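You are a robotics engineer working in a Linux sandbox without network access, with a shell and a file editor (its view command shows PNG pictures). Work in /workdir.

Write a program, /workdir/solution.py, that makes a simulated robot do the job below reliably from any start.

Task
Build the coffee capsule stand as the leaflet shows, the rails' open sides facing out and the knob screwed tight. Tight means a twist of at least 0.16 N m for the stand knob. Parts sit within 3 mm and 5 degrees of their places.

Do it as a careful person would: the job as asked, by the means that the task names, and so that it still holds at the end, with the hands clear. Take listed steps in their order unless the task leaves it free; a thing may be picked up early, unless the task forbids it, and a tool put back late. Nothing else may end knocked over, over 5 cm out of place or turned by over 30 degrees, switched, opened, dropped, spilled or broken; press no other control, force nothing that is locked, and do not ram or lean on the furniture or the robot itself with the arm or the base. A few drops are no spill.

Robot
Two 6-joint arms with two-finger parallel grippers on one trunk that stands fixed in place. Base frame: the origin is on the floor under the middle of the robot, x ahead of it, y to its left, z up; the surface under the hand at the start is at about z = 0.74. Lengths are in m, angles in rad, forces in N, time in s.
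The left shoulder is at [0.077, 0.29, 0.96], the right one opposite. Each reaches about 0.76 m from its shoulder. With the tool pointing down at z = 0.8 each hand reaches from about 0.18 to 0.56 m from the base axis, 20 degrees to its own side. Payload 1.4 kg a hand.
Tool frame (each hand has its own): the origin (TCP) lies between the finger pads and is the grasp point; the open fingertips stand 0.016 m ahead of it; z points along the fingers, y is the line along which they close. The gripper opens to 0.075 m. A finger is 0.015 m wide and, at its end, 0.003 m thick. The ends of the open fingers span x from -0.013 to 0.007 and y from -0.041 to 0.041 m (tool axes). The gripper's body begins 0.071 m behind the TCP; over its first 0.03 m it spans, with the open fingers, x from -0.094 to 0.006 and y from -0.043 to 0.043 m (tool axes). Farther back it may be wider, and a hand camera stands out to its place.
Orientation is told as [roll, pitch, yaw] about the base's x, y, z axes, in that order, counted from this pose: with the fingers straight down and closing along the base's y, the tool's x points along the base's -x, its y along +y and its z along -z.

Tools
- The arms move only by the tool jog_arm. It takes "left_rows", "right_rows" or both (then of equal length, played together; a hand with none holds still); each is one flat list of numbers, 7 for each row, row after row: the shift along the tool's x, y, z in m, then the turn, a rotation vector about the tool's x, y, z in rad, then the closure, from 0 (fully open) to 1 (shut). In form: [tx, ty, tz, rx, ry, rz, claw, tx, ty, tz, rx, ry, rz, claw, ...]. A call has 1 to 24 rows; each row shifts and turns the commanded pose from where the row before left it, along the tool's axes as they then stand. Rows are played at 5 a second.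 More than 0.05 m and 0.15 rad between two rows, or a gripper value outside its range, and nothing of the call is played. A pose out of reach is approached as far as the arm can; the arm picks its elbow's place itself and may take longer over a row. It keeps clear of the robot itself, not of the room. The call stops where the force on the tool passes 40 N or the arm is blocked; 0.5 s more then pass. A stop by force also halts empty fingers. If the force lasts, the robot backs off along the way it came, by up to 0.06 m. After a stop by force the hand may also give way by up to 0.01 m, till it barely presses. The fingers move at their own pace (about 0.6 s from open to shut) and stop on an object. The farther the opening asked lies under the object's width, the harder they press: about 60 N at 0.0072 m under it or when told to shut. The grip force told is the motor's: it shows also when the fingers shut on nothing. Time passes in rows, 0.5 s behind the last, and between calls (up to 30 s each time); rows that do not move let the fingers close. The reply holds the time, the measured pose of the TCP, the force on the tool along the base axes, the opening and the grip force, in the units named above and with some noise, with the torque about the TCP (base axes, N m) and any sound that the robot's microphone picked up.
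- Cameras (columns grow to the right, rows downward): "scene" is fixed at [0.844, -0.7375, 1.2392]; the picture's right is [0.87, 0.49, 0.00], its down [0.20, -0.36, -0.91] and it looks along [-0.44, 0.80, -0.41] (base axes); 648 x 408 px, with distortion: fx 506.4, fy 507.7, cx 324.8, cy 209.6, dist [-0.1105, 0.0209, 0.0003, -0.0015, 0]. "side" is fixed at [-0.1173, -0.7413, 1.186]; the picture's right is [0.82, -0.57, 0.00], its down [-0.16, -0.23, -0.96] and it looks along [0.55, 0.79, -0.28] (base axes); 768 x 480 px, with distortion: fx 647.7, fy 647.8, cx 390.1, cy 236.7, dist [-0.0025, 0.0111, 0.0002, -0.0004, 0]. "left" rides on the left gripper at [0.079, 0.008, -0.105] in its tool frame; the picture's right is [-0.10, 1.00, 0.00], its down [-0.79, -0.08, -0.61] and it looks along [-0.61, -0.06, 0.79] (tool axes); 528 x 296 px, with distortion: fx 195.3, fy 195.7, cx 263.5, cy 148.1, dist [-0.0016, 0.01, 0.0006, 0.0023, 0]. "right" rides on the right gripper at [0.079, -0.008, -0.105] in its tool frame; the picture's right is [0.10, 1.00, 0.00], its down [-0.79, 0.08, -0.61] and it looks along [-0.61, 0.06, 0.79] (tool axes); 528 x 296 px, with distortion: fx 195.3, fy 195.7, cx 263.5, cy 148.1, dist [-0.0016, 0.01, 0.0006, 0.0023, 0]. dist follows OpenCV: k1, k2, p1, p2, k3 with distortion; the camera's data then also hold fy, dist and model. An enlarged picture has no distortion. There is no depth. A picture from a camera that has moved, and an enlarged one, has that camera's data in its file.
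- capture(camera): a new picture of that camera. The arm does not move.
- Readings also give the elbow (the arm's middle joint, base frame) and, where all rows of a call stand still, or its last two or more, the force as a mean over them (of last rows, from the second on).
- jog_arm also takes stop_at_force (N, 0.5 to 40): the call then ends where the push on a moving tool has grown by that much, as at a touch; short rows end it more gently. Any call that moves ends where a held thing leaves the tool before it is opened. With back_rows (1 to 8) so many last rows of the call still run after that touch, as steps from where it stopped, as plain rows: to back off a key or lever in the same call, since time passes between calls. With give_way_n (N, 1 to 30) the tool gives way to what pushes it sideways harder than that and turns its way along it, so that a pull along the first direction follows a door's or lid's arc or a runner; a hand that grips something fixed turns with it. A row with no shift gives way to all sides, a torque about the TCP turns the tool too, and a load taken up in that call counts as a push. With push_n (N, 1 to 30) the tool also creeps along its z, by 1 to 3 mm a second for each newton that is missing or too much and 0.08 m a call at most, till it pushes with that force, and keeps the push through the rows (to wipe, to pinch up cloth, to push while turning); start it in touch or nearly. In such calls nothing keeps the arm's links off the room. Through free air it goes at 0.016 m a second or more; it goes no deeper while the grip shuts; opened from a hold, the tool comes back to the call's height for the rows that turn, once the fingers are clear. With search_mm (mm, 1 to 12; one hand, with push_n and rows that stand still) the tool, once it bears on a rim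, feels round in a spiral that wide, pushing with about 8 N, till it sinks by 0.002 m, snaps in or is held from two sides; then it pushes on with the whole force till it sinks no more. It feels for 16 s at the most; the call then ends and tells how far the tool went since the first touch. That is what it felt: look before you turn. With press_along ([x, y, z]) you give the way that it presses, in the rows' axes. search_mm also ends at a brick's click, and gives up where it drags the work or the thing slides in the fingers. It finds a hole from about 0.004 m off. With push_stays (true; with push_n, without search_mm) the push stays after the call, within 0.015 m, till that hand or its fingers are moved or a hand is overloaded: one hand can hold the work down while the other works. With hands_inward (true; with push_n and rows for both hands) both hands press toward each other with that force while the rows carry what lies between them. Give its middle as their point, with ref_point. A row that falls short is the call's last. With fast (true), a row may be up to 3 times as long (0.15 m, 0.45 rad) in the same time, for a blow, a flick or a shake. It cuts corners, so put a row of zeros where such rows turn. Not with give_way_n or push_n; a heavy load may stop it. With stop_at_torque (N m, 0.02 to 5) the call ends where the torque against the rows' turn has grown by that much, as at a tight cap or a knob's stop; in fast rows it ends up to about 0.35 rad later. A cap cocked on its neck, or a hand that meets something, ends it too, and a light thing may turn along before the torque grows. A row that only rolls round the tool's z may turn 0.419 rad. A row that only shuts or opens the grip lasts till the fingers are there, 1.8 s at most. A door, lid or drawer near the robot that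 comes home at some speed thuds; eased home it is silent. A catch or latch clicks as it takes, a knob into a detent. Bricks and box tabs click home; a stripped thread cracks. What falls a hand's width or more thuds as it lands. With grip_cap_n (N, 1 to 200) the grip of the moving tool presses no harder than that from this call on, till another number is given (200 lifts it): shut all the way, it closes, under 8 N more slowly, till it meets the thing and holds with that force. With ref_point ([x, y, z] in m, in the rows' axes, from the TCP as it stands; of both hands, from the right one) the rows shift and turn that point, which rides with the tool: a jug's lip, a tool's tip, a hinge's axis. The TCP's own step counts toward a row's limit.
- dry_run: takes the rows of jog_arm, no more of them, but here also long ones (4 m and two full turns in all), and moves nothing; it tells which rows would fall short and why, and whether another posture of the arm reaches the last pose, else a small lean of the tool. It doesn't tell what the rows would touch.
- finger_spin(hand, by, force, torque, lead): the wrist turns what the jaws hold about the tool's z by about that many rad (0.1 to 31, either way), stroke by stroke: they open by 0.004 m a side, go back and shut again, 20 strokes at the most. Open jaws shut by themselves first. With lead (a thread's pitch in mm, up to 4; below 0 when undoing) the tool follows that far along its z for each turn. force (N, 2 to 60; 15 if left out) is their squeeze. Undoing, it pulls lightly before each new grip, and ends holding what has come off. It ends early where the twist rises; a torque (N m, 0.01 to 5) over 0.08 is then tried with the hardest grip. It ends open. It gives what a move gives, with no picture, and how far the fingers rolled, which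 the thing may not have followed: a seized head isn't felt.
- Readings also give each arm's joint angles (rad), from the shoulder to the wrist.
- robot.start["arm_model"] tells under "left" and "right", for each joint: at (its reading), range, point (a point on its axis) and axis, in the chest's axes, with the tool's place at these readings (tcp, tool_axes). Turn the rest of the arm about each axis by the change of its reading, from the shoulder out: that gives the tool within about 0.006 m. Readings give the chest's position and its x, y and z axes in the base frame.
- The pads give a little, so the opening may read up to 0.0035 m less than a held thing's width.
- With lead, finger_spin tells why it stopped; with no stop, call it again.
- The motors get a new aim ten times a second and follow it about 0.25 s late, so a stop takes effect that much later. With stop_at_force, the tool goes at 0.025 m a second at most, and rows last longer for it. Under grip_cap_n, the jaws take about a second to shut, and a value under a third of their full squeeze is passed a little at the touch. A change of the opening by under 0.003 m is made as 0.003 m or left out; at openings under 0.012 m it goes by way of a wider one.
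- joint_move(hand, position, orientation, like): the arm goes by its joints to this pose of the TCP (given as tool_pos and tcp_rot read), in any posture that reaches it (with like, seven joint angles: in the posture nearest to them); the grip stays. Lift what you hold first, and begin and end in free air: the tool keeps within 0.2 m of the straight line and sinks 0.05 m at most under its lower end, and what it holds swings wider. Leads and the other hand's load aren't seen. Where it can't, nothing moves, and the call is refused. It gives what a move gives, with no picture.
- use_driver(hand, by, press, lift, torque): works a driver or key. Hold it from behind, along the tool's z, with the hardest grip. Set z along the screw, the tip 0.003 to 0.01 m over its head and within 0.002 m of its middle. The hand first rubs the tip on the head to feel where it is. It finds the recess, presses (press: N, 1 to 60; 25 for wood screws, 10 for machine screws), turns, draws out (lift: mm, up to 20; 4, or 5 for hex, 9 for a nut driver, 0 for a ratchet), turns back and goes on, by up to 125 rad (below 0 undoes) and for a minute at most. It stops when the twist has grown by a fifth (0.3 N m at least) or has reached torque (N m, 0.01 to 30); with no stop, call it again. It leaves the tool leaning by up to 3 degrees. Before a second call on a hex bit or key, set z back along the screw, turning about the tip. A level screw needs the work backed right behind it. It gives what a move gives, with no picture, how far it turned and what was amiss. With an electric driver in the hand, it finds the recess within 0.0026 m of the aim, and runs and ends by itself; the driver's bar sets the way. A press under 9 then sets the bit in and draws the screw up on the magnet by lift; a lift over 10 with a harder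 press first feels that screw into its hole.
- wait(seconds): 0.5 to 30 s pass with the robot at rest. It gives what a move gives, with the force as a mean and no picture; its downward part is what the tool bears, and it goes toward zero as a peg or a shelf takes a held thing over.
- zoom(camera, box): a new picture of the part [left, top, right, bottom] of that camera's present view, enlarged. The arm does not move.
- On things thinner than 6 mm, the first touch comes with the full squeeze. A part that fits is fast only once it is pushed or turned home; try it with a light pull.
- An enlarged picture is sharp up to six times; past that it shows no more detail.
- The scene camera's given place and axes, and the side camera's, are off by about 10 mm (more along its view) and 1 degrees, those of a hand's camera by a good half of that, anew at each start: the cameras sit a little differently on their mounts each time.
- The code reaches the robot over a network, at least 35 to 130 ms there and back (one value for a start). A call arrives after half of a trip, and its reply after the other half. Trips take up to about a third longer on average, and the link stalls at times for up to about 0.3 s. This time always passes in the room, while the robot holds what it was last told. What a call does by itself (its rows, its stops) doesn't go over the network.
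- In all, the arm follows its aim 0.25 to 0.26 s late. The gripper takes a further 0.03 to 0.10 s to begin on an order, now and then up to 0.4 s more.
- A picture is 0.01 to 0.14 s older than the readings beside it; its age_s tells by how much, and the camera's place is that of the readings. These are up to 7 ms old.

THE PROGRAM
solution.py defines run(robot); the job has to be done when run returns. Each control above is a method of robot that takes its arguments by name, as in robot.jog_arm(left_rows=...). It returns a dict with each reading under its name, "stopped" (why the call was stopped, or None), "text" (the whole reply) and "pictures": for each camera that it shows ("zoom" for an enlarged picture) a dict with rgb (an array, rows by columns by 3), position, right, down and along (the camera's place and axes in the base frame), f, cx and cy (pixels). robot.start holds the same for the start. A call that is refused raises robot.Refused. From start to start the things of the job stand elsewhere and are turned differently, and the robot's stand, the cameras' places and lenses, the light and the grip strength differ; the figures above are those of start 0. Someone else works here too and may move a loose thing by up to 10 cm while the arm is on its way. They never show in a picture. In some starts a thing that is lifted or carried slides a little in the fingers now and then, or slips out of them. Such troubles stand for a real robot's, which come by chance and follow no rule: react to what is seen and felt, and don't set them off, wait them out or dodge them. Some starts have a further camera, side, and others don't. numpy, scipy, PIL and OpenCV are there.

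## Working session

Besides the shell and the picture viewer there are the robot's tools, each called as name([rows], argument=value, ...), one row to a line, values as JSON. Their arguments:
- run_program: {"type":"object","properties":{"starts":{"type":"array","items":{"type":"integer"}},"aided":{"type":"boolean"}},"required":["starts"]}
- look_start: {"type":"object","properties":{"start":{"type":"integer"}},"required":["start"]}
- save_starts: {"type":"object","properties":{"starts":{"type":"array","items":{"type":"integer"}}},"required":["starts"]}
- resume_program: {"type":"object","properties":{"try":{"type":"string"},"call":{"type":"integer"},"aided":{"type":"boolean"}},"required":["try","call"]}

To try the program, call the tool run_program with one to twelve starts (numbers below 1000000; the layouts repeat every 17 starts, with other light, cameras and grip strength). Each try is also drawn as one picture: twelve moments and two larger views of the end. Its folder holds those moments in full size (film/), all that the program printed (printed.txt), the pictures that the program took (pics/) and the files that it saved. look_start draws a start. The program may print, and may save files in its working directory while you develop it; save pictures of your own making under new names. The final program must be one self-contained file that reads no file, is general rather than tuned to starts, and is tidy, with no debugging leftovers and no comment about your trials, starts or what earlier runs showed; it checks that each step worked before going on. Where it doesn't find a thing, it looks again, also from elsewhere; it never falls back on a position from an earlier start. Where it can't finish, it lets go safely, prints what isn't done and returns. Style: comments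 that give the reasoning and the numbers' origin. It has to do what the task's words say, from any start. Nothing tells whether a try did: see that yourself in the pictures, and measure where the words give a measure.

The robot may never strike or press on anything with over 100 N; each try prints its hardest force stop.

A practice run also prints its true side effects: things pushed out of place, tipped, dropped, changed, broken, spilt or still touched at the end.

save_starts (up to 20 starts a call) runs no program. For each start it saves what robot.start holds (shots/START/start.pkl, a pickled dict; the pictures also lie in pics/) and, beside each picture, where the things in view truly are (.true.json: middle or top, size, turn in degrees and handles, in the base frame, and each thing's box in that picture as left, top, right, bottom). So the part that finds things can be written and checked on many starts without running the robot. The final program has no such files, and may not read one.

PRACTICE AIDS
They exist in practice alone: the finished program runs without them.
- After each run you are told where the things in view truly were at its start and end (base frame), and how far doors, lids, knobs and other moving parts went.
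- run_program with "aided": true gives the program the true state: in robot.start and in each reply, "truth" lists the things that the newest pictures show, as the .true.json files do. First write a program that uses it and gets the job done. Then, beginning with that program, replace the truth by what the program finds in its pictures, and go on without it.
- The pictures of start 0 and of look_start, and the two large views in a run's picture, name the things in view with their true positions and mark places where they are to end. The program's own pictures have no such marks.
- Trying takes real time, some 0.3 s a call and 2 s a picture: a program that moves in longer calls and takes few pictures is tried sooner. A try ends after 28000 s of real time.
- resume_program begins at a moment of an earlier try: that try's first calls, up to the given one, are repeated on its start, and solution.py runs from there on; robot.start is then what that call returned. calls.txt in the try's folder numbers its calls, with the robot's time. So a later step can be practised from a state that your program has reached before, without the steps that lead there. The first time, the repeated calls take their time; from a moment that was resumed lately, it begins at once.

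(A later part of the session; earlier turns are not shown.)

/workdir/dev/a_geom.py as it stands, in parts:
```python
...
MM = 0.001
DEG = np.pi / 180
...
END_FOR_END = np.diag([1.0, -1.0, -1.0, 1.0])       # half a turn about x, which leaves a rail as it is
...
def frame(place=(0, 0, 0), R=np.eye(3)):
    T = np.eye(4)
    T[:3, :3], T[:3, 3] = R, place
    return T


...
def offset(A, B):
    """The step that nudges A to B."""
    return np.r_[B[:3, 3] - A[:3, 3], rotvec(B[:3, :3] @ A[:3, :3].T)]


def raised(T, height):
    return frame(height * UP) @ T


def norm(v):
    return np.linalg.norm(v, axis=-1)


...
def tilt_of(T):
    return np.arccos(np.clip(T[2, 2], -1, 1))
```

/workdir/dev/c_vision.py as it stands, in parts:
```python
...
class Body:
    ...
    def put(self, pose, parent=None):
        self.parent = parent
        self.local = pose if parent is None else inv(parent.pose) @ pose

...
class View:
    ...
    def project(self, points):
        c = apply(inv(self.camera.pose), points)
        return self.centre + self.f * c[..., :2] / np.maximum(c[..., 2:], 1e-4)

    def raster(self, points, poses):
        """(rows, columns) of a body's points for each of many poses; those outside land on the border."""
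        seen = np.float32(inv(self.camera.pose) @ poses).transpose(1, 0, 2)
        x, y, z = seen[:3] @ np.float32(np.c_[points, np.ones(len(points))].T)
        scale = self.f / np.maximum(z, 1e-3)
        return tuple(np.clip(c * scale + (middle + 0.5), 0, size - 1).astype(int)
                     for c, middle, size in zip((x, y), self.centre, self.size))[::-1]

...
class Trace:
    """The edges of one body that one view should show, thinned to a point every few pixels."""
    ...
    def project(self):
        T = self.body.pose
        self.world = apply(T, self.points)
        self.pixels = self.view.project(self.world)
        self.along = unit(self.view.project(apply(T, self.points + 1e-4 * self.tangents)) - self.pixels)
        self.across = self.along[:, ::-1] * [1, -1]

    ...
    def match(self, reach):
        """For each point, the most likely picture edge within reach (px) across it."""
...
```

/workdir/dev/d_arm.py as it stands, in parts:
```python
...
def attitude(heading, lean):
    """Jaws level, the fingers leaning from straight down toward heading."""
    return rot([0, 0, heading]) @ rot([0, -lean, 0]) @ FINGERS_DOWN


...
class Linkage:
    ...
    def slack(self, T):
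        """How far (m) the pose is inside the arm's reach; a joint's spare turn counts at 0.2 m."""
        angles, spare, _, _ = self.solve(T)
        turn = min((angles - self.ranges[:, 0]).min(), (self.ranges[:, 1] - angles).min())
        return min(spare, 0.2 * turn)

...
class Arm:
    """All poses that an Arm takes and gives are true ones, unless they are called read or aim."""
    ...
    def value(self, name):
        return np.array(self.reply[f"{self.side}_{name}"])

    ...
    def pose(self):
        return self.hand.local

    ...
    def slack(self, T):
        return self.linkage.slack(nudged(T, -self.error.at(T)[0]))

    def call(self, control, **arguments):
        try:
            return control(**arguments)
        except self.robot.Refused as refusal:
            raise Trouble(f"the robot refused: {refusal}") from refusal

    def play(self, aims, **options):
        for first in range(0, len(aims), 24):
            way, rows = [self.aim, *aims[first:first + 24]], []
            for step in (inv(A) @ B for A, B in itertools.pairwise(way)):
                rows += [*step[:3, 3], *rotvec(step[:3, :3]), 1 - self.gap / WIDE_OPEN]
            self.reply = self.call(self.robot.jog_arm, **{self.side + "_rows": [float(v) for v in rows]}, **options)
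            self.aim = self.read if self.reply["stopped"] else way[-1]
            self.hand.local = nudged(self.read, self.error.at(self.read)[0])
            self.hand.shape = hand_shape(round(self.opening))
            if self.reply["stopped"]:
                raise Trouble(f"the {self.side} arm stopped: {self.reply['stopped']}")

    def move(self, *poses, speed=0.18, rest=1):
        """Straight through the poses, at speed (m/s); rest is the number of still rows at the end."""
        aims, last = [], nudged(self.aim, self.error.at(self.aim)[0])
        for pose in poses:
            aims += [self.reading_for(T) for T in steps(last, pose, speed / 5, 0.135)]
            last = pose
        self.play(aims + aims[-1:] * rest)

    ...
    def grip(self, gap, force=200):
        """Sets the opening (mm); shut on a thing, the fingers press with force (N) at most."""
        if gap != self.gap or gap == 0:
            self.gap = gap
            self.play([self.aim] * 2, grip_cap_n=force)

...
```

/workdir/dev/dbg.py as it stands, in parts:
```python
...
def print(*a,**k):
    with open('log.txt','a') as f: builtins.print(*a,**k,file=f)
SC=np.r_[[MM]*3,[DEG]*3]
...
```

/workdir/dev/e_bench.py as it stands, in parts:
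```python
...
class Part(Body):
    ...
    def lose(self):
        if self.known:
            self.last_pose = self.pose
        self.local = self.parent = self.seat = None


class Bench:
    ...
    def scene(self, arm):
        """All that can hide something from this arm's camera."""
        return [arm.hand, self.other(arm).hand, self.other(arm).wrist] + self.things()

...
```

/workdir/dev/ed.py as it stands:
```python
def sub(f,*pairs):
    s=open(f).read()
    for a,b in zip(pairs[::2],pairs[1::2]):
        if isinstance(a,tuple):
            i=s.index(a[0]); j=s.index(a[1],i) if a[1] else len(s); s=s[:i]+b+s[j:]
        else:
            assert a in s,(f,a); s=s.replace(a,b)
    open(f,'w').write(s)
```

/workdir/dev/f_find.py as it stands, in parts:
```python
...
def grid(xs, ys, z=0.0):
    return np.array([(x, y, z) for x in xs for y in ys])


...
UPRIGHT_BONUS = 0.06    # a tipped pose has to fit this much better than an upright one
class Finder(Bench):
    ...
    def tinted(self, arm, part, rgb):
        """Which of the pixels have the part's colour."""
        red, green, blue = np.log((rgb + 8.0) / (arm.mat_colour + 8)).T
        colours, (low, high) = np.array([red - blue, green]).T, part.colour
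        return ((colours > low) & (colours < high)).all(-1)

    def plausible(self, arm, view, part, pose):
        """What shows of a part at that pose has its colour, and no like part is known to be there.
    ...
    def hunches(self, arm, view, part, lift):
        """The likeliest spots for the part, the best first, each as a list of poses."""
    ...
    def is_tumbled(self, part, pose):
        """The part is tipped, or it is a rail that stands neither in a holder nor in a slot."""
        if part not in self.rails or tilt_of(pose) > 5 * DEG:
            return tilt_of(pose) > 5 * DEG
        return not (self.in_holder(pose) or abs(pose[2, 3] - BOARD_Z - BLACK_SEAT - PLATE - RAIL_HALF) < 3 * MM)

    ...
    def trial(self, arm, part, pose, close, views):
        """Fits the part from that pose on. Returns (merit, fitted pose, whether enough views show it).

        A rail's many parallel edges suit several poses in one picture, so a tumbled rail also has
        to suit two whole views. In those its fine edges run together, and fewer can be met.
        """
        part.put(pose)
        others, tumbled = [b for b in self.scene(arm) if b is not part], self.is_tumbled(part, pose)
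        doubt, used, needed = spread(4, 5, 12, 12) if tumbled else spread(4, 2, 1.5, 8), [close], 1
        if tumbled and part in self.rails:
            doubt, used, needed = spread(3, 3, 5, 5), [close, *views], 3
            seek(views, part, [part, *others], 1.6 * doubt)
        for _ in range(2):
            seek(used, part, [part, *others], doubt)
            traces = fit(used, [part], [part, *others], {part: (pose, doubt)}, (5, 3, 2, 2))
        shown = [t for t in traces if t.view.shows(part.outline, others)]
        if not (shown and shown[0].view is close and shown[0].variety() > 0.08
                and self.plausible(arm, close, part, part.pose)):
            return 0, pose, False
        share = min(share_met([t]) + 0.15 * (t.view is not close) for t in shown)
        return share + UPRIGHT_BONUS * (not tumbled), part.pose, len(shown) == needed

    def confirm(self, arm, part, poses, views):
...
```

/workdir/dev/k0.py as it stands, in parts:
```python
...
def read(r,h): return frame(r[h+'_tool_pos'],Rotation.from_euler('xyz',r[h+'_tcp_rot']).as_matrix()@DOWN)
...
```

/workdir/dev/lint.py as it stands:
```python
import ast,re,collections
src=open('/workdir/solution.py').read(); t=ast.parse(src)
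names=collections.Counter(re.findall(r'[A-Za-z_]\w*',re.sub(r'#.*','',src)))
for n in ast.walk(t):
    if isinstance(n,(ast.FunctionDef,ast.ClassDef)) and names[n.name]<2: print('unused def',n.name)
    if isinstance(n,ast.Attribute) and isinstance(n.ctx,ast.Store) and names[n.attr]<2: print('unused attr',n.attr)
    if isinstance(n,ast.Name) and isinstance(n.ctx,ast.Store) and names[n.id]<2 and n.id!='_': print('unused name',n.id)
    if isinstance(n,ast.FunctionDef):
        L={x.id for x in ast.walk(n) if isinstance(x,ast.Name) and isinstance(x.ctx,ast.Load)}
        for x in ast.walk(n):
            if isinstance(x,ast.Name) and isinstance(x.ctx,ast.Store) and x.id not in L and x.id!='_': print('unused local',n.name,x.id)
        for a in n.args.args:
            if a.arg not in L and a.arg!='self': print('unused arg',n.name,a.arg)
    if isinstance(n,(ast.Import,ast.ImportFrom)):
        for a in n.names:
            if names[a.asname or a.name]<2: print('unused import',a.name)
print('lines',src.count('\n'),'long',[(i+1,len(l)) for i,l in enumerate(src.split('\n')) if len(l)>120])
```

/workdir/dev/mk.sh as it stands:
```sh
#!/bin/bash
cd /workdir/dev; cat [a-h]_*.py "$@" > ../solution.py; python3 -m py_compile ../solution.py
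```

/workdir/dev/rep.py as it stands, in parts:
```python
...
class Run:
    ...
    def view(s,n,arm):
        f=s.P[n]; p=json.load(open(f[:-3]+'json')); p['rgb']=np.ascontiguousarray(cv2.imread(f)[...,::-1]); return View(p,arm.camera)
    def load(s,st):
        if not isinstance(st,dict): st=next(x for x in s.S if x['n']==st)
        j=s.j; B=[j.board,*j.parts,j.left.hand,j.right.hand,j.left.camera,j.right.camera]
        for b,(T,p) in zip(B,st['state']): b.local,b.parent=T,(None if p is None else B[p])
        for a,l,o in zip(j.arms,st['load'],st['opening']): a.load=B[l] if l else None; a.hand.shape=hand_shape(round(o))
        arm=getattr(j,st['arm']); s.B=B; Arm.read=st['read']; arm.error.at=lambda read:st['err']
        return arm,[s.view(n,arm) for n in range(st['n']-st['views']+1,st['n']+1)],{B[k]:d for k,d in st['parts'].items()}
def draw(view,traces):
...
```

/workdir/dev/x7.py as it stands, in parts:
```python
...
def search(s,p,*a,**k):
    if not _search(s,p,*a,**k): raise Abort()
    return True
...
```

```bash
cd /workdir && ./lg 037_start12 170 | grep -v sits | head -48; echo; ./lg 036_start12 170 | grep -v sits | head -16; ls runs/037_start12 runs/037_start12/pics | head -20
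```

```text
[5] find_mount True [-1.3 1.3 -2.4 -0.2 -0.1 0.1] 
[6] first_fix True [ 1. 3.1 -0.1 0.3 0.6 -0.9] mat [ 97. 123. 98.] 
[13] find_mount True [ 5.4 -2. -6.9 -0.2 0.1 0.1] 
[14] first_fix True [-1.8 2.4 -0.4 -0.3 -3.4 4.7] mat [ 84. 114. 95.] 
[18] find_board [459. -3.1 752. ] 
[20] search foot [458.8 -3.3 752.1] tilt 0.1 yaw 5 
[22] find_stand foot [459. -3.1 752. ] tilt 0.0 yaw 5 
[24] search black disc [337.9 334.2 752.1] tilt 0.1 yaw 62 (3s)
[34] search cream disc [553.4 227.7 752.1] tilt 0.1 yaw 72 (28s)
[36] search knob [317. -53.4 752. ] tilt 0.1 yaw -1 
[38] search bearing [375.6 140.9 767.1] tilt 153.9 yaw -145 
[38] plan bearing NONE 
 [46] left hand out of reach, approached as far as the arm can: row 2 (row 2: joint 4 at its end (1 is at the shoulder); short by 0.004 m and 0.035 rad)
[47] TROUBLE something is in the left hand's way settle<grasp<make_reachable<mount<advance<build
[52] inspect stand 
[57] search bearing [379.7 143. 761.2] tilt 179.3 yaw -147 
[57] plan bearing NONE 
[73] shove . 
[76] search bearing [367.8 98.6 752. ] tilt 0.2 yaw 0 
[76] plan bearing left lean 40 z 10 from -45 to seat -40 
[86] grasp l lead [ 3.2 1.3 -8.8] gap 30.4 off [-0.1 0.2 0.2 -0.3 0.1 -0.2] 
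[93] TROUBLE something is in the left hand's way settle<line_up<ins<mount<advance<build
[95] landing [-150. 120. 0.1] tilt 0 in hand 40 
[104] lower 1.0 l lead [ 2.8 1.2 -6.7] gap 30.4 
[107] put_aside . 
[112] inspect stand 
[118] search bearing [312.8 118.5 752.1] tilt 0.4 yaw -21 
[118] plan bearing right lean 40 z 10 from 69 to seat 35 
[129] grasp r lead [-0. -1.9 -2.3] gap 30.7 off [ 0.7 0.1 0.4 0.2 0.2 -0.2] 
[149] lower 19.9 r lead [ 0. -0.2 -12.9] gap 30.7 
[153] lower -0.4 r lead [ 1.6 -0.8 -0.2] gap 30.7 
[161] lower -0.5 r lead [-0.8 0.1 -1.8] gap 30.7 
[169] inspect bearing [459.1 -2.8 768. ] tilt 0.2 yaw -55 
[169] plan black disc left lean 35 z 21 from 47 to seat -40 
[180] grasp l lead [ 5.3 1.8 -13.6] gap 28.5 off [ 0.2 -0.5 0.4 -0. -0. -0.2] 
[187] TROUBLE something is in the left hand's way settle<line_up<ins<mount<advance<build
[189] landing [-90. 150. 0.] tilt 0 in hand 35 
[201] lower 1.0 l lead [ 4.8 -0.4 -17.9] gap 28.5 
[204] put_aside . 
[209] inspect stand 
[214] search black disc [366.4 149.3 752.2] tilt 0.2 yaw -12 
[214] plan black disc right lean 40 z 21 from 48 to seat 35 
[225] grasp r lead [-0.7 0.2 -1.4] gap 29.5 off [-0. 0.1 -0.9 -0.3 -0.1 -0. ] 
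[248] lower 20.5 r lead [ 1.6 -0. -7.6] gap 29.1 
[250] lower 20.8 r lead [-3.4 -3.3 -7.1] gap 29.1 
[252] lower 20.9 r lead [-3.6 -2.8 -7. ] gap 29.1 
[270] lower 0.3 r lead [2.2 2.3 2.4] gap 29.1 
[280] lower -0.5 r lead [ 0.2 2.2 -0.3] gap 29.1 

[5] find_mount True [-1.3 1.3 -2.4 -0.2 -0.1 0.1] 
[6] first_fix True [ 0.6 3.4 0.2 0.4 0.8 -1. ] mat [ 97. 123. 97.5] 
[13] find_mount True [ 5.4 -2. -6.9 -0.2 0.1 0.1] 
[14] first_fix True [-1.5 1.9 -0.2 -0.4 -3.3 4.7] mat [ 84. 114. 95.] 
[18] find_board [459.4 -3.4 752. ] (2s)
[20] search foot [459.2 -3.5 752.1] tilt 0.1 yaw 6 
[22] find_stand foot [459.5 -3.4 752. ] tilt 0.0 yaw 6 
[24] search black disc [338.1 333.7 752. ] tilt 0.1 yaw 62 (4s)
[34] search cream disc [553.9 227.4 752.1] tilt 0.1 yaw -18 (24s)
[36] search knob [317.3 -53.7 752. ] tilt 0.2 yaw 1 
[38] search bearing [380.2 142.4 752.1] tilt 0.5 yaw -30 
[38] plan bearing left lean 35 z 10 from -30 to seat -24 
[49] grasp l lead [-0.6 0.3 -1. ] gap 30.4 off [ 0.4 -0.3 -0.8 -0. -0.1 0. ] 
[66] lower 16.4 l lead [ 0.2 -0.3 -12. ] gap 30.4 
[68] DROP bearing [([0.461, 0.001, 0.929], 117.0, 18)]
[68] TROUBLE dropped ins<mount<advance<build
runs/037_start12:
calls.txt
d
film
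film.png
log.txt
pics
printed.txt
solution.py
states.pkl

runs/037_start12/pics:
000_left.json
000_left.png
000_right.json
000_right.png
000_scene.json
000_scene.png
000_side.json
000_side.png
```

```bash
cd /workdir && awk -F'[][]' '($2+0>=36 && $2+0<=48) || ($2+0>=76 && $2+0<=94) || ($2+0>=507 && $2+0<=517)' runs/037_start12/log.txt | cut -c1-250; grep -h "grasp [lr] lead" runs/03[3-7]*/log.txt runs/029*/log.txt | python3 -c "
import sys,re,numpy as np
L=np.array([[float(x) for x in re.search(r'lead \[(.*?)\]',l).group(1).split()] for l in sys.stdin]); n=np.linalg.norm(L,axis=1); print(len(n),np.percentile(n,[50,90,99,100]))"
```

```text
[36] search knob [317. -53.4 752. ] tilt 0.1 yaw -1 
[38] search bearing [375.6 140.9 767.1] tilt 153.9 yaw -145 
[38] plan bearing NONE 
  [42] look l 1.7/0.3 board:100 beari:90(5.2/17.1)
  [45] look l 0.6/0.3 board:100 beari:87(1.8/10.8)
   [46]  left hand out of reach, approached as far as the arm can: row 2 (row 2: joint 4 at its end (1 is at the shoulder); short by 0.004 m and 0.035 rad)
[47] TROUBLE something is in the left hand's way settle<grasp<make_reachable<mount<advance<build
[76] search bearing [367.8 98.6 752. ] tilt 0.2 yaw 0 
[76] plan bearing left lean 40 z 10 from -45 to seat -40 
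  [80] look l 0.5/0.2 board:100 beari:97(1.9/0.2)
  [83] look l 0.5/0.1 board:100 beari:99(0.1/0.1)
[86] grasp l lead [ 3.2 1.3 -8.8] gap 30.4 off [-0.1 0.2 0.2 -0.3 0.1 -0.2] 
  [89] look l 0.7/0.2 board:100 *beari:99(0.5/0.1)
  [92] look l 1.8/0.4 board:100 foot:98(0.4/0.0) *beari:100(0.2/0.1)
[93] TROUBLE something is in the left hand's way settle<line_up<ins<mount<advance<build
  [507] look r 0.1/0.0 board:100 foot:90(0.0/0.0) black:98(0.0/0.7) rail:95(0.4/1.1) rail:93(0.5/0.4) rail:92(0.2/2.0) rail:96(9.4/9.0)
[507] sits rail True [-0.1  0.3 -0.2 -0.1  0.4 -1.1]
[507] sits rail True [-0.4 -0.1 -0.2 -0.1  0.3 -0.1]
[507] sits rail True [ 0.   0.2 -0.  -0.   0.1 -2. ]
[507] sits rail True [ 1.5  9.3 -0.  -9.   1.1 -0.1]
[507] inspect rail [455.5 -33. 845.6] tilt 9.1 yaw 83 
[507] plan cream disc left lean 40 z 21 from 12 to seat -67 
  [512] look l 1.8/0.4 board:99 cream:98(0.5/0.4)
  [515] look l 0.4/0.1 board:99 cream:99(0.2/0.1)
[516] TROUBLE something is in the left hand's way settle<grasp<mount<su<advance<build
376 [ 2.07605255  3.60761583  6.04602604 17.19680203]
```

```bash
cd /workdir && grep -H "out of reach" runs/*/log.txt | sed 's/runs\///;s/\/log.txt//;s/hand out of reach, approached as far as the arm can//;s/(1 is at the shoulder)//g' | cut -c1-190; cat runs/037_start12/calls.txt | sed -n 44,49p; grep -l joint_move dev/*.py runs/*/solution.py | head
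```

```text
012_start2:   [202]  left : row 1 (row 1: joint 4 at its end ; short by 0.006 m and 0.0 rad) | stops so far: 2, the hardest at 42 N
017_start50:   [689]  right : row 2 (row 2: the arm can't take that pose from this posture; short by 0.011 m and 0.035 rad)
037_start12:   [46]  left : row 2 (row 2: joint 4 at its end ; short by 0.004 m and 0.035 rad)
44 61.0 s zoom
45 61.0 s zoom
46 62.6 s jog_arm
47 64.0 s jog_arm
48 66.0 s jog_arm
49 69.3 s jog_arm
```

```bash
cd /workdir/dev && cat > t29.py <<'E'
from rep import *
r=Run('037_start12'); j=r.j
print([ (s['n'],s['arm']) for s in r.S[:9]])
arm,V,parts=r.load(42); poses={p:(p.local,p.parent) for p in j.parts}
arm,V,_=r.load(32)
for p,(l,pa) in poses.items(): p.local,p.parent=l,pa
j.ring.lose()
v,c=r.view(37,arm),r.view(38,arm)
H=j.hunches(arm,v,j.ring,0); ims=[]
for h in H[:1]:
    for p in h:
        m,q,s=j.trial(arm,j.ring,p,c,[v]); print(p[:3,3]/MM,'%.0f'%(tilt_of(p)/DEG),'->','%.2f'%m,q[:3,3]/MM,'%.0f'%(tilt_of(q)/DEG))
m,q,s=j.trial(arm,j.ring,frame([.380,.1428,.752]),c,[v]); print('true',m,q[:3,3]/MM)
t=Trace(c,j.ring,j.scene(arm)); t.match(2)
cv2.imwrite('../v/a.png',np.hstack([v.rgb,draw(c,[t])])[...,::-1])
E
python3 t29.py
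```

```text
[(8, 'left'), (10, 'left'), (16, 'right'), (18, 'right'), (22, 'right'), (32, 'left'), (42, 'left'), (45, 'left'), (52, 'left')]
[374.  146.9 762.2] 40 -> 0.92 [380.5 143.  752. ] 1
[371.5 144.4 762.2] 40 -> 0.92 [380.4 142.9 752.2] 1
[369.  141.9 762.2] 40 -> 0.92 [380.4 142.9 752.1] 1
[379.  141.9 767.8] 90 -> 0.15 [377.7 142.  767.2] 85
[376.5 146.9 767.8] 90 -> 0.13 [374.5 145.1 768. ] 86
[379.  144.4 767.8] 90 -> 0.18 [376.8 142.6 766.9] 88
[379.  149.4 767.8] 90 -> 0.14 [378.5 149.7 766.8] 88
[374.  149.4 767.8] 90 -> 0.00 [374.  149.4 767.8] 90
[371.5 149.4 767.8] 90 -> 0.00 [371.5 149.4 767.8] 90
[366.5 144.4 767.8] 90 -> 0.00 [366.5 144.4 767.8] 90
[379.  146.9 762.2] 40 -> 0.93 [380.5 142.9 752. ] 1
true 0.9699107484438816 [380.5 142.9 751.9]
```

View /workdir/v/a.png

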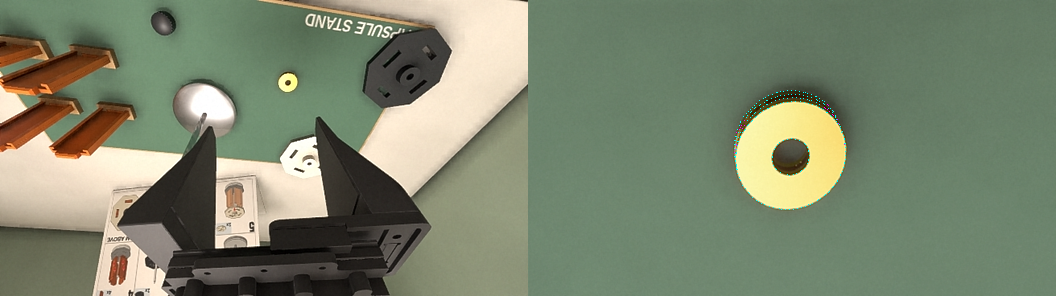

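```bash
cd /workdir/dev && cat > t30.py <<'E'
from rep import *
# initial searches for bearing and knob: does the upright guess survive?
for name in sorted(os.listdir('../runs')):
    if name[:3] not in sys.argv[1:] or not glob.glob(f'../runs/{name}/pics/*zoom.png'): continue
    r=Run(name); j=r.j; L=open(r.d+'/log.txt').read().split('\n'); out=name[1:]
    for word,part in (('knob',j.knob),('bearing',j.ring)):
        l=next(l for l in L if 'search '+word in l); n=int(l[1:l.index(']')])
        after=next(s for s in r.S if s['n']>n and all(x[0] is not None for x in s['state'])); r.load(after); poses={p:(p.local,p.parent) for p in j.parts}
        st=[s for s in r.S if s['n']<n][-1]; arm,V,_=r.load(st)
        for p,(l,pa) in poses.items(): p.local,p.parent=l,pa
        T=part.pose; part.lose(); v=V[0]
        if tilt_of(T)>1.5: T=frame([.3805,.1429,.752])
        tint=(2*j.tinted(arm,part,v.rgb)-1)
        cov=[tint[v.raster(part.shape.core,np.array([frame(d*MM)@T for d in grid((-k,0,k),(-k,0,k))]))].mean(1).mean() for k in (0,1.2,4)]
        H=j.hunches(arm,v,part,0)
        rank=next(((i,m) for i,h in enumerate(H) for m,p in enumerate(h) if norm(p[:3,3]-T[:3,3])<.006 and abs(tilt_of(p)-tilt_of(T))<.2),None)
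        out+=f' | {word[:4]} %.2f %.2f %.2f {rank}'%tuple(cov)
    print(out,flush=True)
E
python3 t30.py 033 035 037
```

```text
33_start201 | knob 0.87 0.86 0.74 (0, 0) | bear 0.70 0.68 0.49 (0, 0)
33_start202 | knob 1.00 0.99 0.88 (0, 0) | bear 0.57 0.58 0.48 (0, 0)
33_start203 | knob 1.00 1.00 0.89 (0, 0) | bear 0.87 0.76 0.64 (0, 0)
33_start204 | knob 0.96 0.93 0.80 (0, 0) | bear -0.19 -0.20 -0.30 None
33_start205 | knob 0.96 0.95 0.83 (0, 0) | bear 1.00 0.94 0.68 (0, 0)
33_start206 | knob 0.91 0.92 0.68 (0, 0) | bear 0.36 0.37 0.28 (0, 4)
33_start207 | knob 1.00 0.93 0.90 (0, 0) | bear 0.87 0.88 0.64 (0, 0)
33_start208 | knob 0.66 0.58 0.53 None | bear 1.00 0.95 0.65 (0, 0)
33_start209 | knob 1.00 1.00 0.91 (0, 0) | bear 0.96 0.82 0.56 (0, 5)
33_start210 | knob 1.00 1.00 0.84 (0, 0) | bear 1.00 0.95 0.81 (0, 0)
33_start211 | knob 0.87 0.84 0.73 (0, 0) | bear 0.96 0.89 0.76 (0, 0)
33_start212 | knob 0.74 0.81 0.61 (0, 0) | bear 1.00 1.00 0.83 (0, 0)
35_start1 | knob 1.00 1.00 0.92 (0, 0) | bear 1.00 0.98 0.74 (0, 0)
35_start11 | knob 1.00 1.00 0.76 (0, 0) | bear 0.96 0.97 0.69 (0, 0)
35_start14 | knob 0.91 0.86 0.61 (0, 0) | bear 0.70 0.67 0.54 (0, 0)
35_start3 | knob 1.00 1.00 0.99 (0, 0) | bear 1.00 0.91 0.65 (0, 0)
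35_start5 | knob 0.96 0.96 0.82 (0, 0) | bear 0.79 0.83 0.64 (0, 3)
35_start6 | knob 1.00 1.00 0.90 (0, 0) | bear 0.91 0.94 0.76 (0, 0)
35_start7 | knob 0.87 0.87 0.74 (0, 0) | bear 1.00 1.00 0.83 (0, 0)
35_start9 | knob 1.00 1.00 1.00 (0, 0) | bear 1.00 0.91 0.64 (0, 2)
37_start1 | knob 1.00 1.00 0.88 (0, 0) | bear 1.00 0.99 0.73 (0, 0)
37_start12 | knob 0.96 0.93 0.75 (0, 0) | bear 0.70 0.68 0.60 (0, 0)
37_start15 | knob 1.00 0.95 0.71 (0, 0) | bear 0.87 0.81 0.55 (0, 0)
37_start8 | knob 1.00 1.00 0.91 (0, 0) | bear 1.00 1.00 0.83 (0, 0)
```

```bash
cd /workdir/dev && cat > t29.py <<'E'
from rep import *
r=Run('037_start12'); j=r.j
arm,V,parts=r.load(42); poses={p:(p.local,p.parent) for p in j.parts}
arm,V,_=r.load(32)
for p,(l,pa) in poses.items(): p.local,p.parent=l,pa
j.ring.lose(); part=j.ring; T=frame([.3805,.1429,.752]); ims=[]
for n in (32,33,35,37):
    v=r.view(n,arm); tint=(2*j.tinted(arm,part,v.rgb)-1)
    H=j.hunches(arm,v,j.ring,0)
    u,w=v.project(T[:3,3]).astype(int); c=v.rgb[w-20:w+20,u-20:u+20]
    print(n,tint[v.raster(part.shape.core,T[None])].mean(),j.plausible(arm,v,part,T),[round(tilt_of(p)/DEG) for p in H[0]],v.rgb[w+3,u+6],arm.mat_colour)
    ims.append(np.vstack([c,np.repeat(tint[w-20:w+20,u-20:u+20,None]*100+120,3,2).astype(np.uint8)]))
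cv2.imwrite('../v/a.png',cv2.resize(np.hstack(ims)[...,::-1],None,fx=5,fy=5,interpolation=0))
E
python3 t29.py; grep "search bearing" ../runs/033_start204/log.txt
```

```text
32 0.7021276595744681 True [0, 40, 20, 40, 20, 20, 20, 20, 40, 20, 40, 40, 20, 40, 20, 20] [255 251 133] [ 97. 123.  98.]
33 0.6170212765957447 True [0, 40, 20, 40, 20, 20, 20, 20, 40, 40, 40, 20, 20, 40, 20, 20] [255 254 136] [ 97. 123.  98.]
35 0.5319148936170213 True [0, 40, 20, 40, 20, 20, 20, 20, 40, 40, 40, 20, 20, 40, 20, 20] [255 255 137] [ 97. 123.  98.]
37 0.23404255319148937 True [40, 40, 40, 90, 90, 90, 90, 90, 90, 90, 40] [255 255 145] [ 97. 123.  98.]
[44] search bearing [354.6 96.9 752.1] tilt 0.5 yaw -0 (4s)
```

View /workdir/v/a.png

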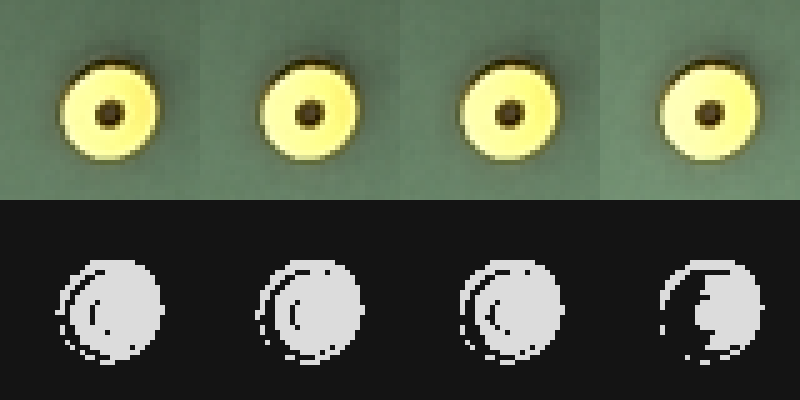

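```bash
cd /workdir/dev && python3 - <<'E'
from ed import sub
sub('f_find.py',
'''        return ((colours > low) & (colours < high)).all(-1)
''','''        glare = 0.2 * (rgb[..., :1] > 248)      # where the red is clipped, the thing is warmer than it looks
        return ((colours + glare > low) & (colours < high)).all(-1)
''',
'''        return share + UPRIGHT_BONUS * (not tumbled), part.pose, len(shown) == needed
''','''        if part is self.ring and part.pose[2, 2] < 0:       # it is the same either way up
            part.put(part.pose @ raised(END_FOR_END, 9 * MM))
        return share + UPRIGHT_BONUS * (not self.is_tumbled(part, part.pose)), part.pose, len(shown) == needed
''')
sub('d_arm.py',
'''            self.aim = self.read if self.reply["stopped"] else way[-1]
''','''            self.aim = self.read if self.reply["stopped"] else way[-1]
            if "out of reach" in self.reply["text"] and not self.reply["stopped"]:
                self.reset_aim()
''',
'''    def move(self, *poses''','''    def reset_aim(self):
        """Rows are steps from the robot's own aim, which is unknown once it has cut a row short.

        A move by the joints to where the tool already is names that aim outright.
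        """
        self.aim = self.read
        self.reply = self.call(self.robot.joint_move, hand=self.side, position=self.value("tool_pos").tolist(),
                               orientation=self.value("tcp_rot").tolist(), like=self.value("joint angles").tolist())

    def move(self, *poses''')
E
python3 t29.py; cat > x8.py <<'E'

def run(robot):
    np.set_printoptions(precision=1,suppress=True); SC=np.r_[[MM]*3,[DEG]*3]
    for side in ('left','right'):
        arm=Arm(robot,side); s=arm.sign
        A=frame([.3,s*.3,1.0],attitude(0,10*DEG)); B=frame([.5,s*.1,1.02],attitude(-s*.5,40*DEG))
        def tour(tag):
            for T in (A,B,A): arm.move(T,rest=3); print(side,tag,arm.lead/SC,arm.opening)
        arm.grip(0 if s>0 else 40,20); tour('before')
        T=frame([.3,s*.3,1.0],attitude(0,-35*DEG)); print('slack',arm.slack(T))
        keep=Arm.reset_aim
        def ra(a):
            print(a.reply['text'][:300].replace('\n',' | ')); r=a.read; t=a.reply['time_s']; keep(a); print('moved',offset(r,a.read)/SC,a.reply['time_s']-t,a.value('finger_force'),a.reply['text'][:200].replace('\n',' | '))
        Arm.reset_aim=ra; arm.move(T); Arm.reset_aim=keep; tour('after')
        arm.move(frame([.3,s*.42,1.0],attitude(0,10*DEG)))
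E
./mk.sh x8.py
```

```text
32 1.0 True [0, 40, 20, 40, 20, 20, 20, 20, 20, 40, 20, 40, 40, 20, 40, 20] [255 251 133] [ 97. 123.  98.]
33 1.0 True [0, 40, 20, 40, 20, 20, 20, 20, 20, 40, 40, 40, 20, 20, 40, 20] [255 254 136] [ 97. 123.  98.]
35 1.0 True [0, 40, 20, 40, 20, 20, 20, 20, 20, 40, 40, 40, 20, 20, 40, 20] [255 255 137] [ 97. 123.  98.]
37 1.0 True [0, 40, 40, 20, 20, 20, 20, 20, 20, 40, 40, 20, 40, 20, 40, 20] [255 255 145] [ 97. 123.  98.]
```

run_program(starts=[12], aided=true)

```text
start 12: the program ran to its end; ended at 46 s after 20 calls; force stops 0; side effects: none; picture: runs/038_start12/film.png
truly, at the start (base frame, m): thrust bearing middle [0.381, 0.146, 0.756], turned 109.0 degrees; black stand disc middle [0.339, 0.338, 0.764], turned -28.0 degrees; capsule rail middle [0.478, -0.17, 0.821], turned -90.0 degrees; capsule rail middle [0.478, -0.27, 0.821], turned -90.0 degrees; capsule rail middle [0.378, -0.17, 0.821], turned -90.0 degrees; capsule rail middle [0.378, -0.27, 0.821], turned -90.0 degrees; cream stand disc middle [0.555, 0.231, 0.764], turned -18.0 degrees; stand knob middle [0.318, -0.05, 0.763], turned -132.0 degrees; capsule stand foot middle [0.46, 0.0, 0.845], turned -90.0 degrees; green work board middle [0.43, 0.0, 0.752], turned -90.0 degrees
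truly, at the end (base frame, m): thrust bearing middle [0.381, 0.146, 0.756], turned 109.0 degrees; black stand disc middle [0.339, 0.338, 0.764], turned -28.0 degrees; capsule rail middle [0.478, -0.17, 0.821], turned -90.0 degrees; capsule rail middle [0.478, -0.27, 0.821], turned -90.0 degrees; capsule rail middle [0.378, -0.17, 0.821], turned -90.0 degrees; capsule rail middle [0.378, -0.27, 0.821], turned -90.0 degrees; cream stand disc middle [0.555, 0.231, 0.764], turned -18.0 degrees; stand knob middle [0.318, -0.05, 0.763], turned -132.0 degrees; letter box door of flat 8 middle [0.292, -0.596, 1.007], turned to 0.0 degrees (shut 0.0, open 88.0); letter flap of flat 8 middle [0.292, -0.596, 1.04], turned to -0.0 degrees (shut 0.0, open 80.0); letter box door of flat 6 middle [0.292, -0.596, 1.132], turned to 0.0 degrees (shut 0.0, open 88.0); letter box lock of flat 7 middle [0.462, -0.61, 0.99], turned to 0.0 degrees (shut 0.0, open 90.0); letter box door of flat 7 middle [0.562, -0.596, 1.007], turned to 0.0 degrees (shut 0.0, open 88.0); letter flap of flat 7 middle [0.562, -0.596, 1.04], turned to -0.0 degrees (shut 0.0, open 80.0); letter box door of flat 5 middle [0.562, -0.596, 1.132], turned to 0.0 degrees (shut 0.0, open 88.0)
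truly, parts that move: letter box door of flat 8 turns from 0 (shut) to 88 (open) degrees: 0 at the start, 0 to 0 on the way, 0 at the end; letter box door of flat 6 turns from 0 (shut) to 88 (open) degrees: 0 at the start, 0 to 0 on the way, 0 at the end; letter box lock of flat 7 turns from 0 (shut) to 90 (open) degrees: 0 at the start, 0 to 0 on the way, 0 at the end; letter box door of flat 7 turns from 0 (shut) to 88 (open) degrees: 0 at the start, 0 to 0 on the way, 0 at the end; letter flap of flat 7 turns from 0 (shut) to 80 (open) degrees: -0 at the start, -0 to -0 on the way, -0 at the end; letter box door of flat 5 turns from 0 (shut) to 88 (open) degrees: 0 at the start, 0 to 0 on the way, 0 at the end; letter flap of flat 8 turns from 0 (shut) to 80 (open) degrees: -0 at the start, -0 to -0 on the way, -0 at the end
left before [ 0.6 -0.6  1.3 -0.1 -0.4 -0.2] 0.0
left before [ 1.6 -1.7 -1.  -0.1 -0.3 -0.6] 0.0
left before [-0.8  1.5 -1.1  0.2  0.1  0. ] 0.0
slack -0.07235878219283336
time_s: 14.2 | left_tool_pos: [0.2995, 0.3001, 0.9996] | left_tcp_rot: [0.0, 0.156, 0.002] | left_ft_force: [-8.4, -1.4, -4.0] | left_torque: [0.07, -0.11, 0.07] | left_grip_width: 0.0 | left_finger_force: 0.1 | left_joint angles: [-0.002, 0.183, 0.0, 1.587, 1.527, 1.571, 0.002] | left_elbow: [0.128, 0.3, 1.2199] | l
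moved [ 0.  -0.1 -0.2  0.1  0.  -0. ] 0.8000000000000007 0.1 time_s: 15.0 | left_tool_pos: [0.2995, 0.3, 0.9994] | left_tcp_rot: [0.002, 0.156, 0.002] | left_ft_force: [-1.3, -0.5, -1.5] | left_torque: [0.01, -0.02, 0.0] | left_grip_width: 0.0 | left_finger_force: 0.1 | left
left after [-0.4 -0.4  0.2 -0.  -0.3 -0. ] 0.0
left after [ 0.4 -2.3 -0.1 -0.2  0.1 -0.4] 0.0
left after [-1.1  2.  -0.3  0.3  0.3  0.1] 0.0
right before [-0.8 -2.4 -0.7  0.2 -0.3  0.3] 39.1
right before [ 2.   1.7  0.5  0.1 -0.3  0.4] 39.1
right before [-0.6 -1.5  0.7 -0.1  0.1  0.2] 39.1
slack -0.07231363579949567
time_s: 36.5 | left_tool_pos: [0.2988, 0.4207, 1.0011] | left_tcp_rot: [0.003, -0.178, 0.0] | left_ft_force: [-1.5, -1.4, -1.5] | left_torque: [0.04, -0.02, 0.01] | left_grip_width: 0.0 | left_finger_force: 0.1 | left_joint angles: [-0.443, -0.014, 0.0, 1.74, 1.251, 1.497, -0.438] | left_elbow: [0.075, 0.3069, 1.22
moved [-0.2  0.3  0.  -0.1  0.1  0. ] 0.7999999999999972 0.0 time_s: 37.3 | left_tool_pos: [0.2988, 0.4207, 1.0011] | left_tcp_rot: [0.004, -0.18, -0.002] | left_ft_force: [-1.5, -1.5, -1.6] | left_torque: [0.07, 0.01, 0.03] | left_grip_width: 0.0 | left_finger_force: 0.1 | 
right after [ 0.1 -0.6  0.2 -0.1 -0.2  0. ] 39.1
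right after [ 0.  -0.4 -2.2 -0.1  0.1  0.5] 39.1
right after [-3.4 -2.1 -1.  -0.2 -0.   0.1] 39.1
```

```bash
cd /workdir/dev && ./mk.sh && python3 lint.py && ./mk.sh dbg.py
```

```text
lines 2433 long []
```

run_program(starts=[301,302,303,304,305,306,307,308,309,310,311,312])

```text
start 301: the program ran to its end; ended at 863 s after 722 calls; force stops 0; side effects: none; picture: runs/039_start301/film.png
truly, at the start (base frame, m): thrust bearing middle [0.381, 0.146, 0.756], turned 109.0 degrees; black stand disc middle [0.339, 0.338, 0.764], turned -28.0 degrees; capsule rail middle [0.478, -0.17, 0.821], turned -90.0 degrees; capsule rail middle [0.478, -0.27, 0.821], turned -90.0 degrees; capsule rail middle [0.378, -0.17, 0.821], turned -90.0 degrees; capsule rail middle [0.378, -0.27, 0.821], turned -90.0 degrees; cream stand disc middle [0.555, 0.231, 0.764], turned -18.0 degrees; stand knob middle [0.318, -0.05, 0.763], turned -132.0 degrees; capsule stand foot middle [0.46, 0.0, 0.845], turned -90.0 degrees; green work board middle [0.43, 0.0, 0.752], turned -90.0 degrees
truly, at the end (base frame, m): thrust bearing middle [0.461, -0.001, 0.772], turned 109.0 degrees; black stand disc middle [0.46, -0.001, 0.789], turned -9.0 degrees; capsule rail middle [0.467, 0.04, 0.845], turned 170.0 degrees; capsule rail middle [0.455, -0.042, 0.845], turned -9.0 degrees; capsule rail middle [0.502, -0.007, 0.845], turned 81.0 degrees; capsule rail middle [0.419, 0.005, 0.845], turned -100.0 degrees; cream stand disc middle [0.461, -0.001, 0.915], turned -9.0 degrees; stand knob middle [0.46, -0.001, 0.94], turned -99.0 degrees; letter box door of flat 8 middle [0.292, -0.596, 1.007], turned to 0.0 degrees (shut 0.0, open 88.0); letter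 flap of flat 8 middle [0.292, -0.596, 1.04], turned to -0.0 degrees (shut 0.0, open 80.0); letter box door of flat 6 middle [0.292, -0.596, 1.132], turned to 0.0 degrees (shut 0.0, open 88.0); letter flap of flat 6 middle [0.292, -0.596, 1.165], turned to -0.0 degrees (shut 0.0, open 80.0); letter box lock of flat 7 middle [0.462, -0.61, 0.99], turned to 0.0 degrees (shut 0.0, open 90.0); letter box door of flat 7 middle [0.562, -0.596, 1.007], turned to 0.0 degrees (shut 0.0, open 88.0); letter flap of flat 7 middle [0.562, -0.596, 1.04], turned to -0.0 degrees (shut 0.0, open 80.0); letter box door of flat 5 middle [0.562, -0.596, 1.132], turned to 0.0 degrees (shut 0.0, open 88.0)
truly, parts that move: letter box door of flat 8 turns from 0 (shut) to 88 (open) degrees: 0 at the start, 0 to 0 on the way, 0 at the end; letter flap of flat 8 turns from 0 (shut) to 80 (open) degrees: -0 at the start, -0 to -0 on the way, -0 at the end; letter box door of flat 6 turns from 0 (shut) to 88 (open) degrees: 0 at the start, 0 to 0 on the way, 0 at the end; letter flap of flat 6 turns from 0 (shut) to 80 (open) degrees: -0 at the start, -0 to -0 on the way, -0 at the end; letter box lock of flat 7 turns from 0 (shut) to 90 (open) degrees: 0 at the start, 0 to 0 on the way, 0 at the end; letter box lock of flat 5 turns from 0 (shut) to 90 (open) degrees: 0 at the start, 0 to 0 on the way, 0 at the end; letter box lock of flat 8 turns from 0 (shut) to 90 (open) degrees: 0 at the start, 0 to 0 on the way, 0 at the end; letter box door of flat 7 turns from 0 (shut) to 88 (open) degrees: 0 at the start, 0 to 0 on the way, 0 at the end

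start 302: the program ran to its end; ended at 857 s after 695 calls; force stops 0; side effects: none; picture: runs/039_start302/film.png
truly, at the start (base frame, m): thrust bearing middle [0.337, 0.142, 0.756], turned -14.0 degrees; black stand disc middle [0.38, 0.319, 0.764], turned 106.0 degrees; capsule rail middle [0.528, -0.07, 0.821], turned -90.0 degrees; capsule rail middle [0.528, -0.17, 0.821], turned -90.0 degrees; capsule rail middle [0.428, -0.07, 0.821], turned -90.0 degrees; capsule rail middle [0.428, -0.17, 0.821], turned -90.0 degrees; cream stand disc middle [0.572, 0.271, 0.764], turned -37.0 degrees; stand knob middle [0.373, 0.065, 0.763], turned -55.0 degrees; green work board middle [0.48, 0.1, 0.752], turned -90.0 degrees; capsule stand foot middle [0.51, 0.1, 0.845], turned -90.0 degrees; letter box door of flat 8 middle [0.342, -0.496, 1.007], turned to 0.0 degrees (shut 0.0, open 88.0); letter flap of flat 8 middle [0.342, -0.496, 1.04], turned to -0.0 degrees (shut 0.0, open 80.0)
truly, at the end (base frame, m): thrust bearing middle [0.51, 0.1, 0.772], turned 24.0 degrees; black stand disc middle [0.51, 0.1, 0.789], turned -93.0 degrees; capsule rail middle [0.513, 0.142, 0.845], turned 175.0 degrees; capsule rail middle [0.508, 0.059, 0.845], turned -4.0 degrees; capsule rail middle [0.552, 0.098, 0.845], turned 87.0 degrees; capsule rail middle [0.469, 0.102, 0.845], turned -95.0 degrees; cream stand disc middle [0.51, 0.1, 0.915], turned -93.0 degrees; stand knob middle [0.51, 0.1, 0.94], turned -62.0 degrees; letter box door of flat 8 middle [0.342, -0.496, 1.007], turned to 0.0 degrees (shut 0.0, open 88.0); letter flap of flat 8 middle [0.342, -0.496, 1.04], turned to -0.0 degrees (shut 0.0, open 80.0); letter box door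 of flat 6 middle [0.342, -0.496, 1.132], turned to 0.0 degrees (shut 0.0, open 88.0); letter flap of flat 6 middle [0.342, -0.496, 1.165], turned to -0.0 degrees (shut 0.0, open 80.0); letter box lock of flat 7 middle [0.512, -0.51, 0.99], turned to 0.0 degrees (shut 0.0, open 90.0); letter box lock of flat 5 middle [0.512, -0.51, 1.115], turned to 0.0 degrees (shut 0.0, open 90.0); letter box door of flat 7 middle [0.612, -0.496, 1.007], turned to 0.0 degrees (shut 0.0, open 88.0); letter flap of flat 7 middle [0.612, -0.496, 1.04], turned to -0.0 degrees (shut 0.0, open 80.0)
truly, parts that move: letter box door of flat 8 turns from 0 (shut) to 88 (open) degrees: 0 at the start, 0 to 0 on the way, 0 at the end; letter flap of flat 8 turns from 0 (shut) to 80 (open) degrees: -0 at the start, -0 to -0 on the way, -0 at the end; letter box door of flat 6 turns from 0 (shut) to 88 (open) degrees: 0 at the start, 0 to 0 on the way, 0 at the end; letter flap of flat 6 turns from 0 (shut) to 80 (open) degrees: -0 at the start, -0 to -0 on the way, -0 at the end; letter box lock of flat 7 turns from 0 (shut) to 90 (open) degrees: 0 at the start, 0 to 0 on the way, 0 at the end; letter box lock of flat 5 turns from 0 (shut) to 90 (open) degrees: 0 at the start, 0 to 0 on the way, 0 at the end; letter box lock of flat 8 turns from 0 (shut) to 90 (open) degrees: 0 at the start, 0 to 0 on the way, 0 at the end; letter box door of flat 7 turns from 0 (shut) to 88 (open) degrees: 0 at the start, 0 to 0 on the way, 0 at the end

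start 303: the program ran to its end; ended at 818 s after 665 calls; force stops 0; side effects: none; picture: runs/039_start303/film.png
truly, at the start (base frame, m): thrust bearing middle [0.367, 0.091, 0.756], turned 12.0 degrees; black stand disc middle [0.313, 0.22, 0.764], turned 25.0 degrees; capsule rail middle [0.478, -0.22, 0.821], turned -90.0 degrees; capsule rail middle [0.478, -0.32, 0.821], turned -90.0 degrees; capsule rail middle [0.378, -0.22, 0.821], turned -90.0 degrees; capsule rail middle [0.378, -0.32, 0.821], turned -90.0 degrees; cream stand disc middle [0.573, 0.21, 0.764], turned 125.0 degrees; stand knob middle [0.336, 0.006, 0.763], turned -60.0 degrees; letter box door of flat 8 middle [0.292, -0.646, 1.007], turned to 0.0 degrees (shut 0.0, open 88.0); letter flap of flat 8 middle [0.292, -0.646, 1.04], turned to -0.0 degrees (shut 0.0, open 80.0); letter box lock of flat 7 middle [0.462, -0.66, 0.99], turned to 0.0 degrees (shut 0.0, open 90.0); green work board middle [0.43, -0.05, 0.752], turned -90.0 degrees; capsule stand foot middle [0.46, -0.05, 0.845], turned -90.0 degrees; letter box door of flat 7 middle [0.562, -0.646, 1.007], turned to 0.0 degrees (shut 0.0, open 88.0); letter flap of flat 7 middle [0.562, -0.646, 1.04], turned to -0.0 degrees (shut 0.0, open 80.0); letter box lock of flat 3 middle [0.462, -0.66, 1.24], turned to 0.0 degrees (shut 0.0, open 90.0)
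truly, at the end (base frame, m): thrust bearing middle [0.46, -0.05, 0.772], turned -17.0 degrees; black stand disc middle [0.46, -0.05, 0.789], turned 79.0 degrees; capsule rail middle [0.468, -0.009, 0.845], turned 167.0 degrees; capsule rail middle [0.452, -0.091, 0.845], turned -11.0 degrees; capsule rail middle [0.501, -0.058, 0.845], turned 78.0 degrees; capsule rail middle [0.419, -0.041, 0.845], turned -103.0 degrees; cream stand disc middle [0.46, -0.05, 0.915], turned 79.0 degrees; stand knob middle [0.461, -0.05, 0.94], turned -74.0 degrees; letter box door of flat 8 middle [0.292, -0.646, 1.007], turned to 0.0 degrees (shut 0.0, open 88.0); letter flap of flat 8 middle [0.292, -0.646, 1.04], turned to -0.0 degrees (shut 0.0, open 80.0); letter box lock of flat 7 middle [0.462, -0.66, 0.99], turned to 0.0 degrees (shut 0.0, open 90.0); letter box door of flat 7 middle [0.562, -0.646, 1.007], turned to 0.0 degrees (shut 0.0, open 88.0); letter flap of flat 7 middle [0.562, -0.646, 1.04], turned to -0.0 degrees (shut 0.0, open 80.0); letter box door of flat 5 middle [0.562, -0.646, 1.132], turned to 0.0 degrees (shut 0.0, open 88.0); letter box lock of flat 3 middle [0.462, -0.66, 1.24], turned to 0.0 degrees (shut 0.0, open 90.0); letter flap of flat 5 middle [0.562, -0.646, 1.165], turned to -0.0 degrees (shut 0.0, open 80.0)
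truly, parts that move: letter box door of flat 8 turns from 0 (shut) to 88 (open) degrees: 0 at the start, 0 to 0 on the way, 0 at the end; letter flap of flat 8 turns from 0 (shut) to 80 (open) degrees: -0 at the start, -0 to -0 on the way, -0 at the end; letter box lock of flat 7 turns from 0 (shut) to 90 (open) degrees: 0 at the start, 0 to 0 on the way, 0 at the end; letter box door of flat 7 turns from 0 (shut) to 88 (open) degrees: 0 at the start, 0 to 0 on the way, 0 at the end; letter flap of flat 7 turns from 0 (shut) to 80 (open) degrees: -0 at the start, -0 to -0 on the way, -0 at the end; letter box lock of flat 3 turns from 0 (shut) to 90 (open) degrees: 0 at the start, 0 to 0 on the way, 0 at the end; letter box door of flat 5 turns from 0 (shut) to 88 (open) degrees: 0 at the start, 0 to 0 on the way, 0 at the end; letter flap of flat 5 turns from 0 (shut) to 80 (open) degrees: -0 at the start, -0 to -0 on the way, -0 at the end

start 304: the program ran to its end; ended at 1165 s after 899 calls; force stops 0; side effects: none; picture: runs/039_start304/film.png
truly, at the start (base frame, m): thrust bearing middle [0.377, 0.15, 0.756], turned 86.0 degrees; black stand disc middle [0.346, 0.319, 0.764], turned -76.0 degrees; capsule rail middle [0.478, -0.17, 0.821], turned -90.0 degrees; capsule rail middle [0.478, -0.27, 0.821], turned -90.0 degrees; capsule rail middle [0.378, -0.17, 0.821], turned -90.0 degrees; capsule rail middle [0.378, -0.27, 0.821], turned -90.0 degrees; cream stand disc middle [0.578, 0.16, 0.764], turned -105.0 degrees; stand knob middle [0.356, 0.035, 0.763], turned 113.0 degrees; green work board middle [0.43, 0.0, 0.752], turned -90.0 degrees; capsule stand foot middle [0.46, 0.0, 0.845], turned -90.0 degrees
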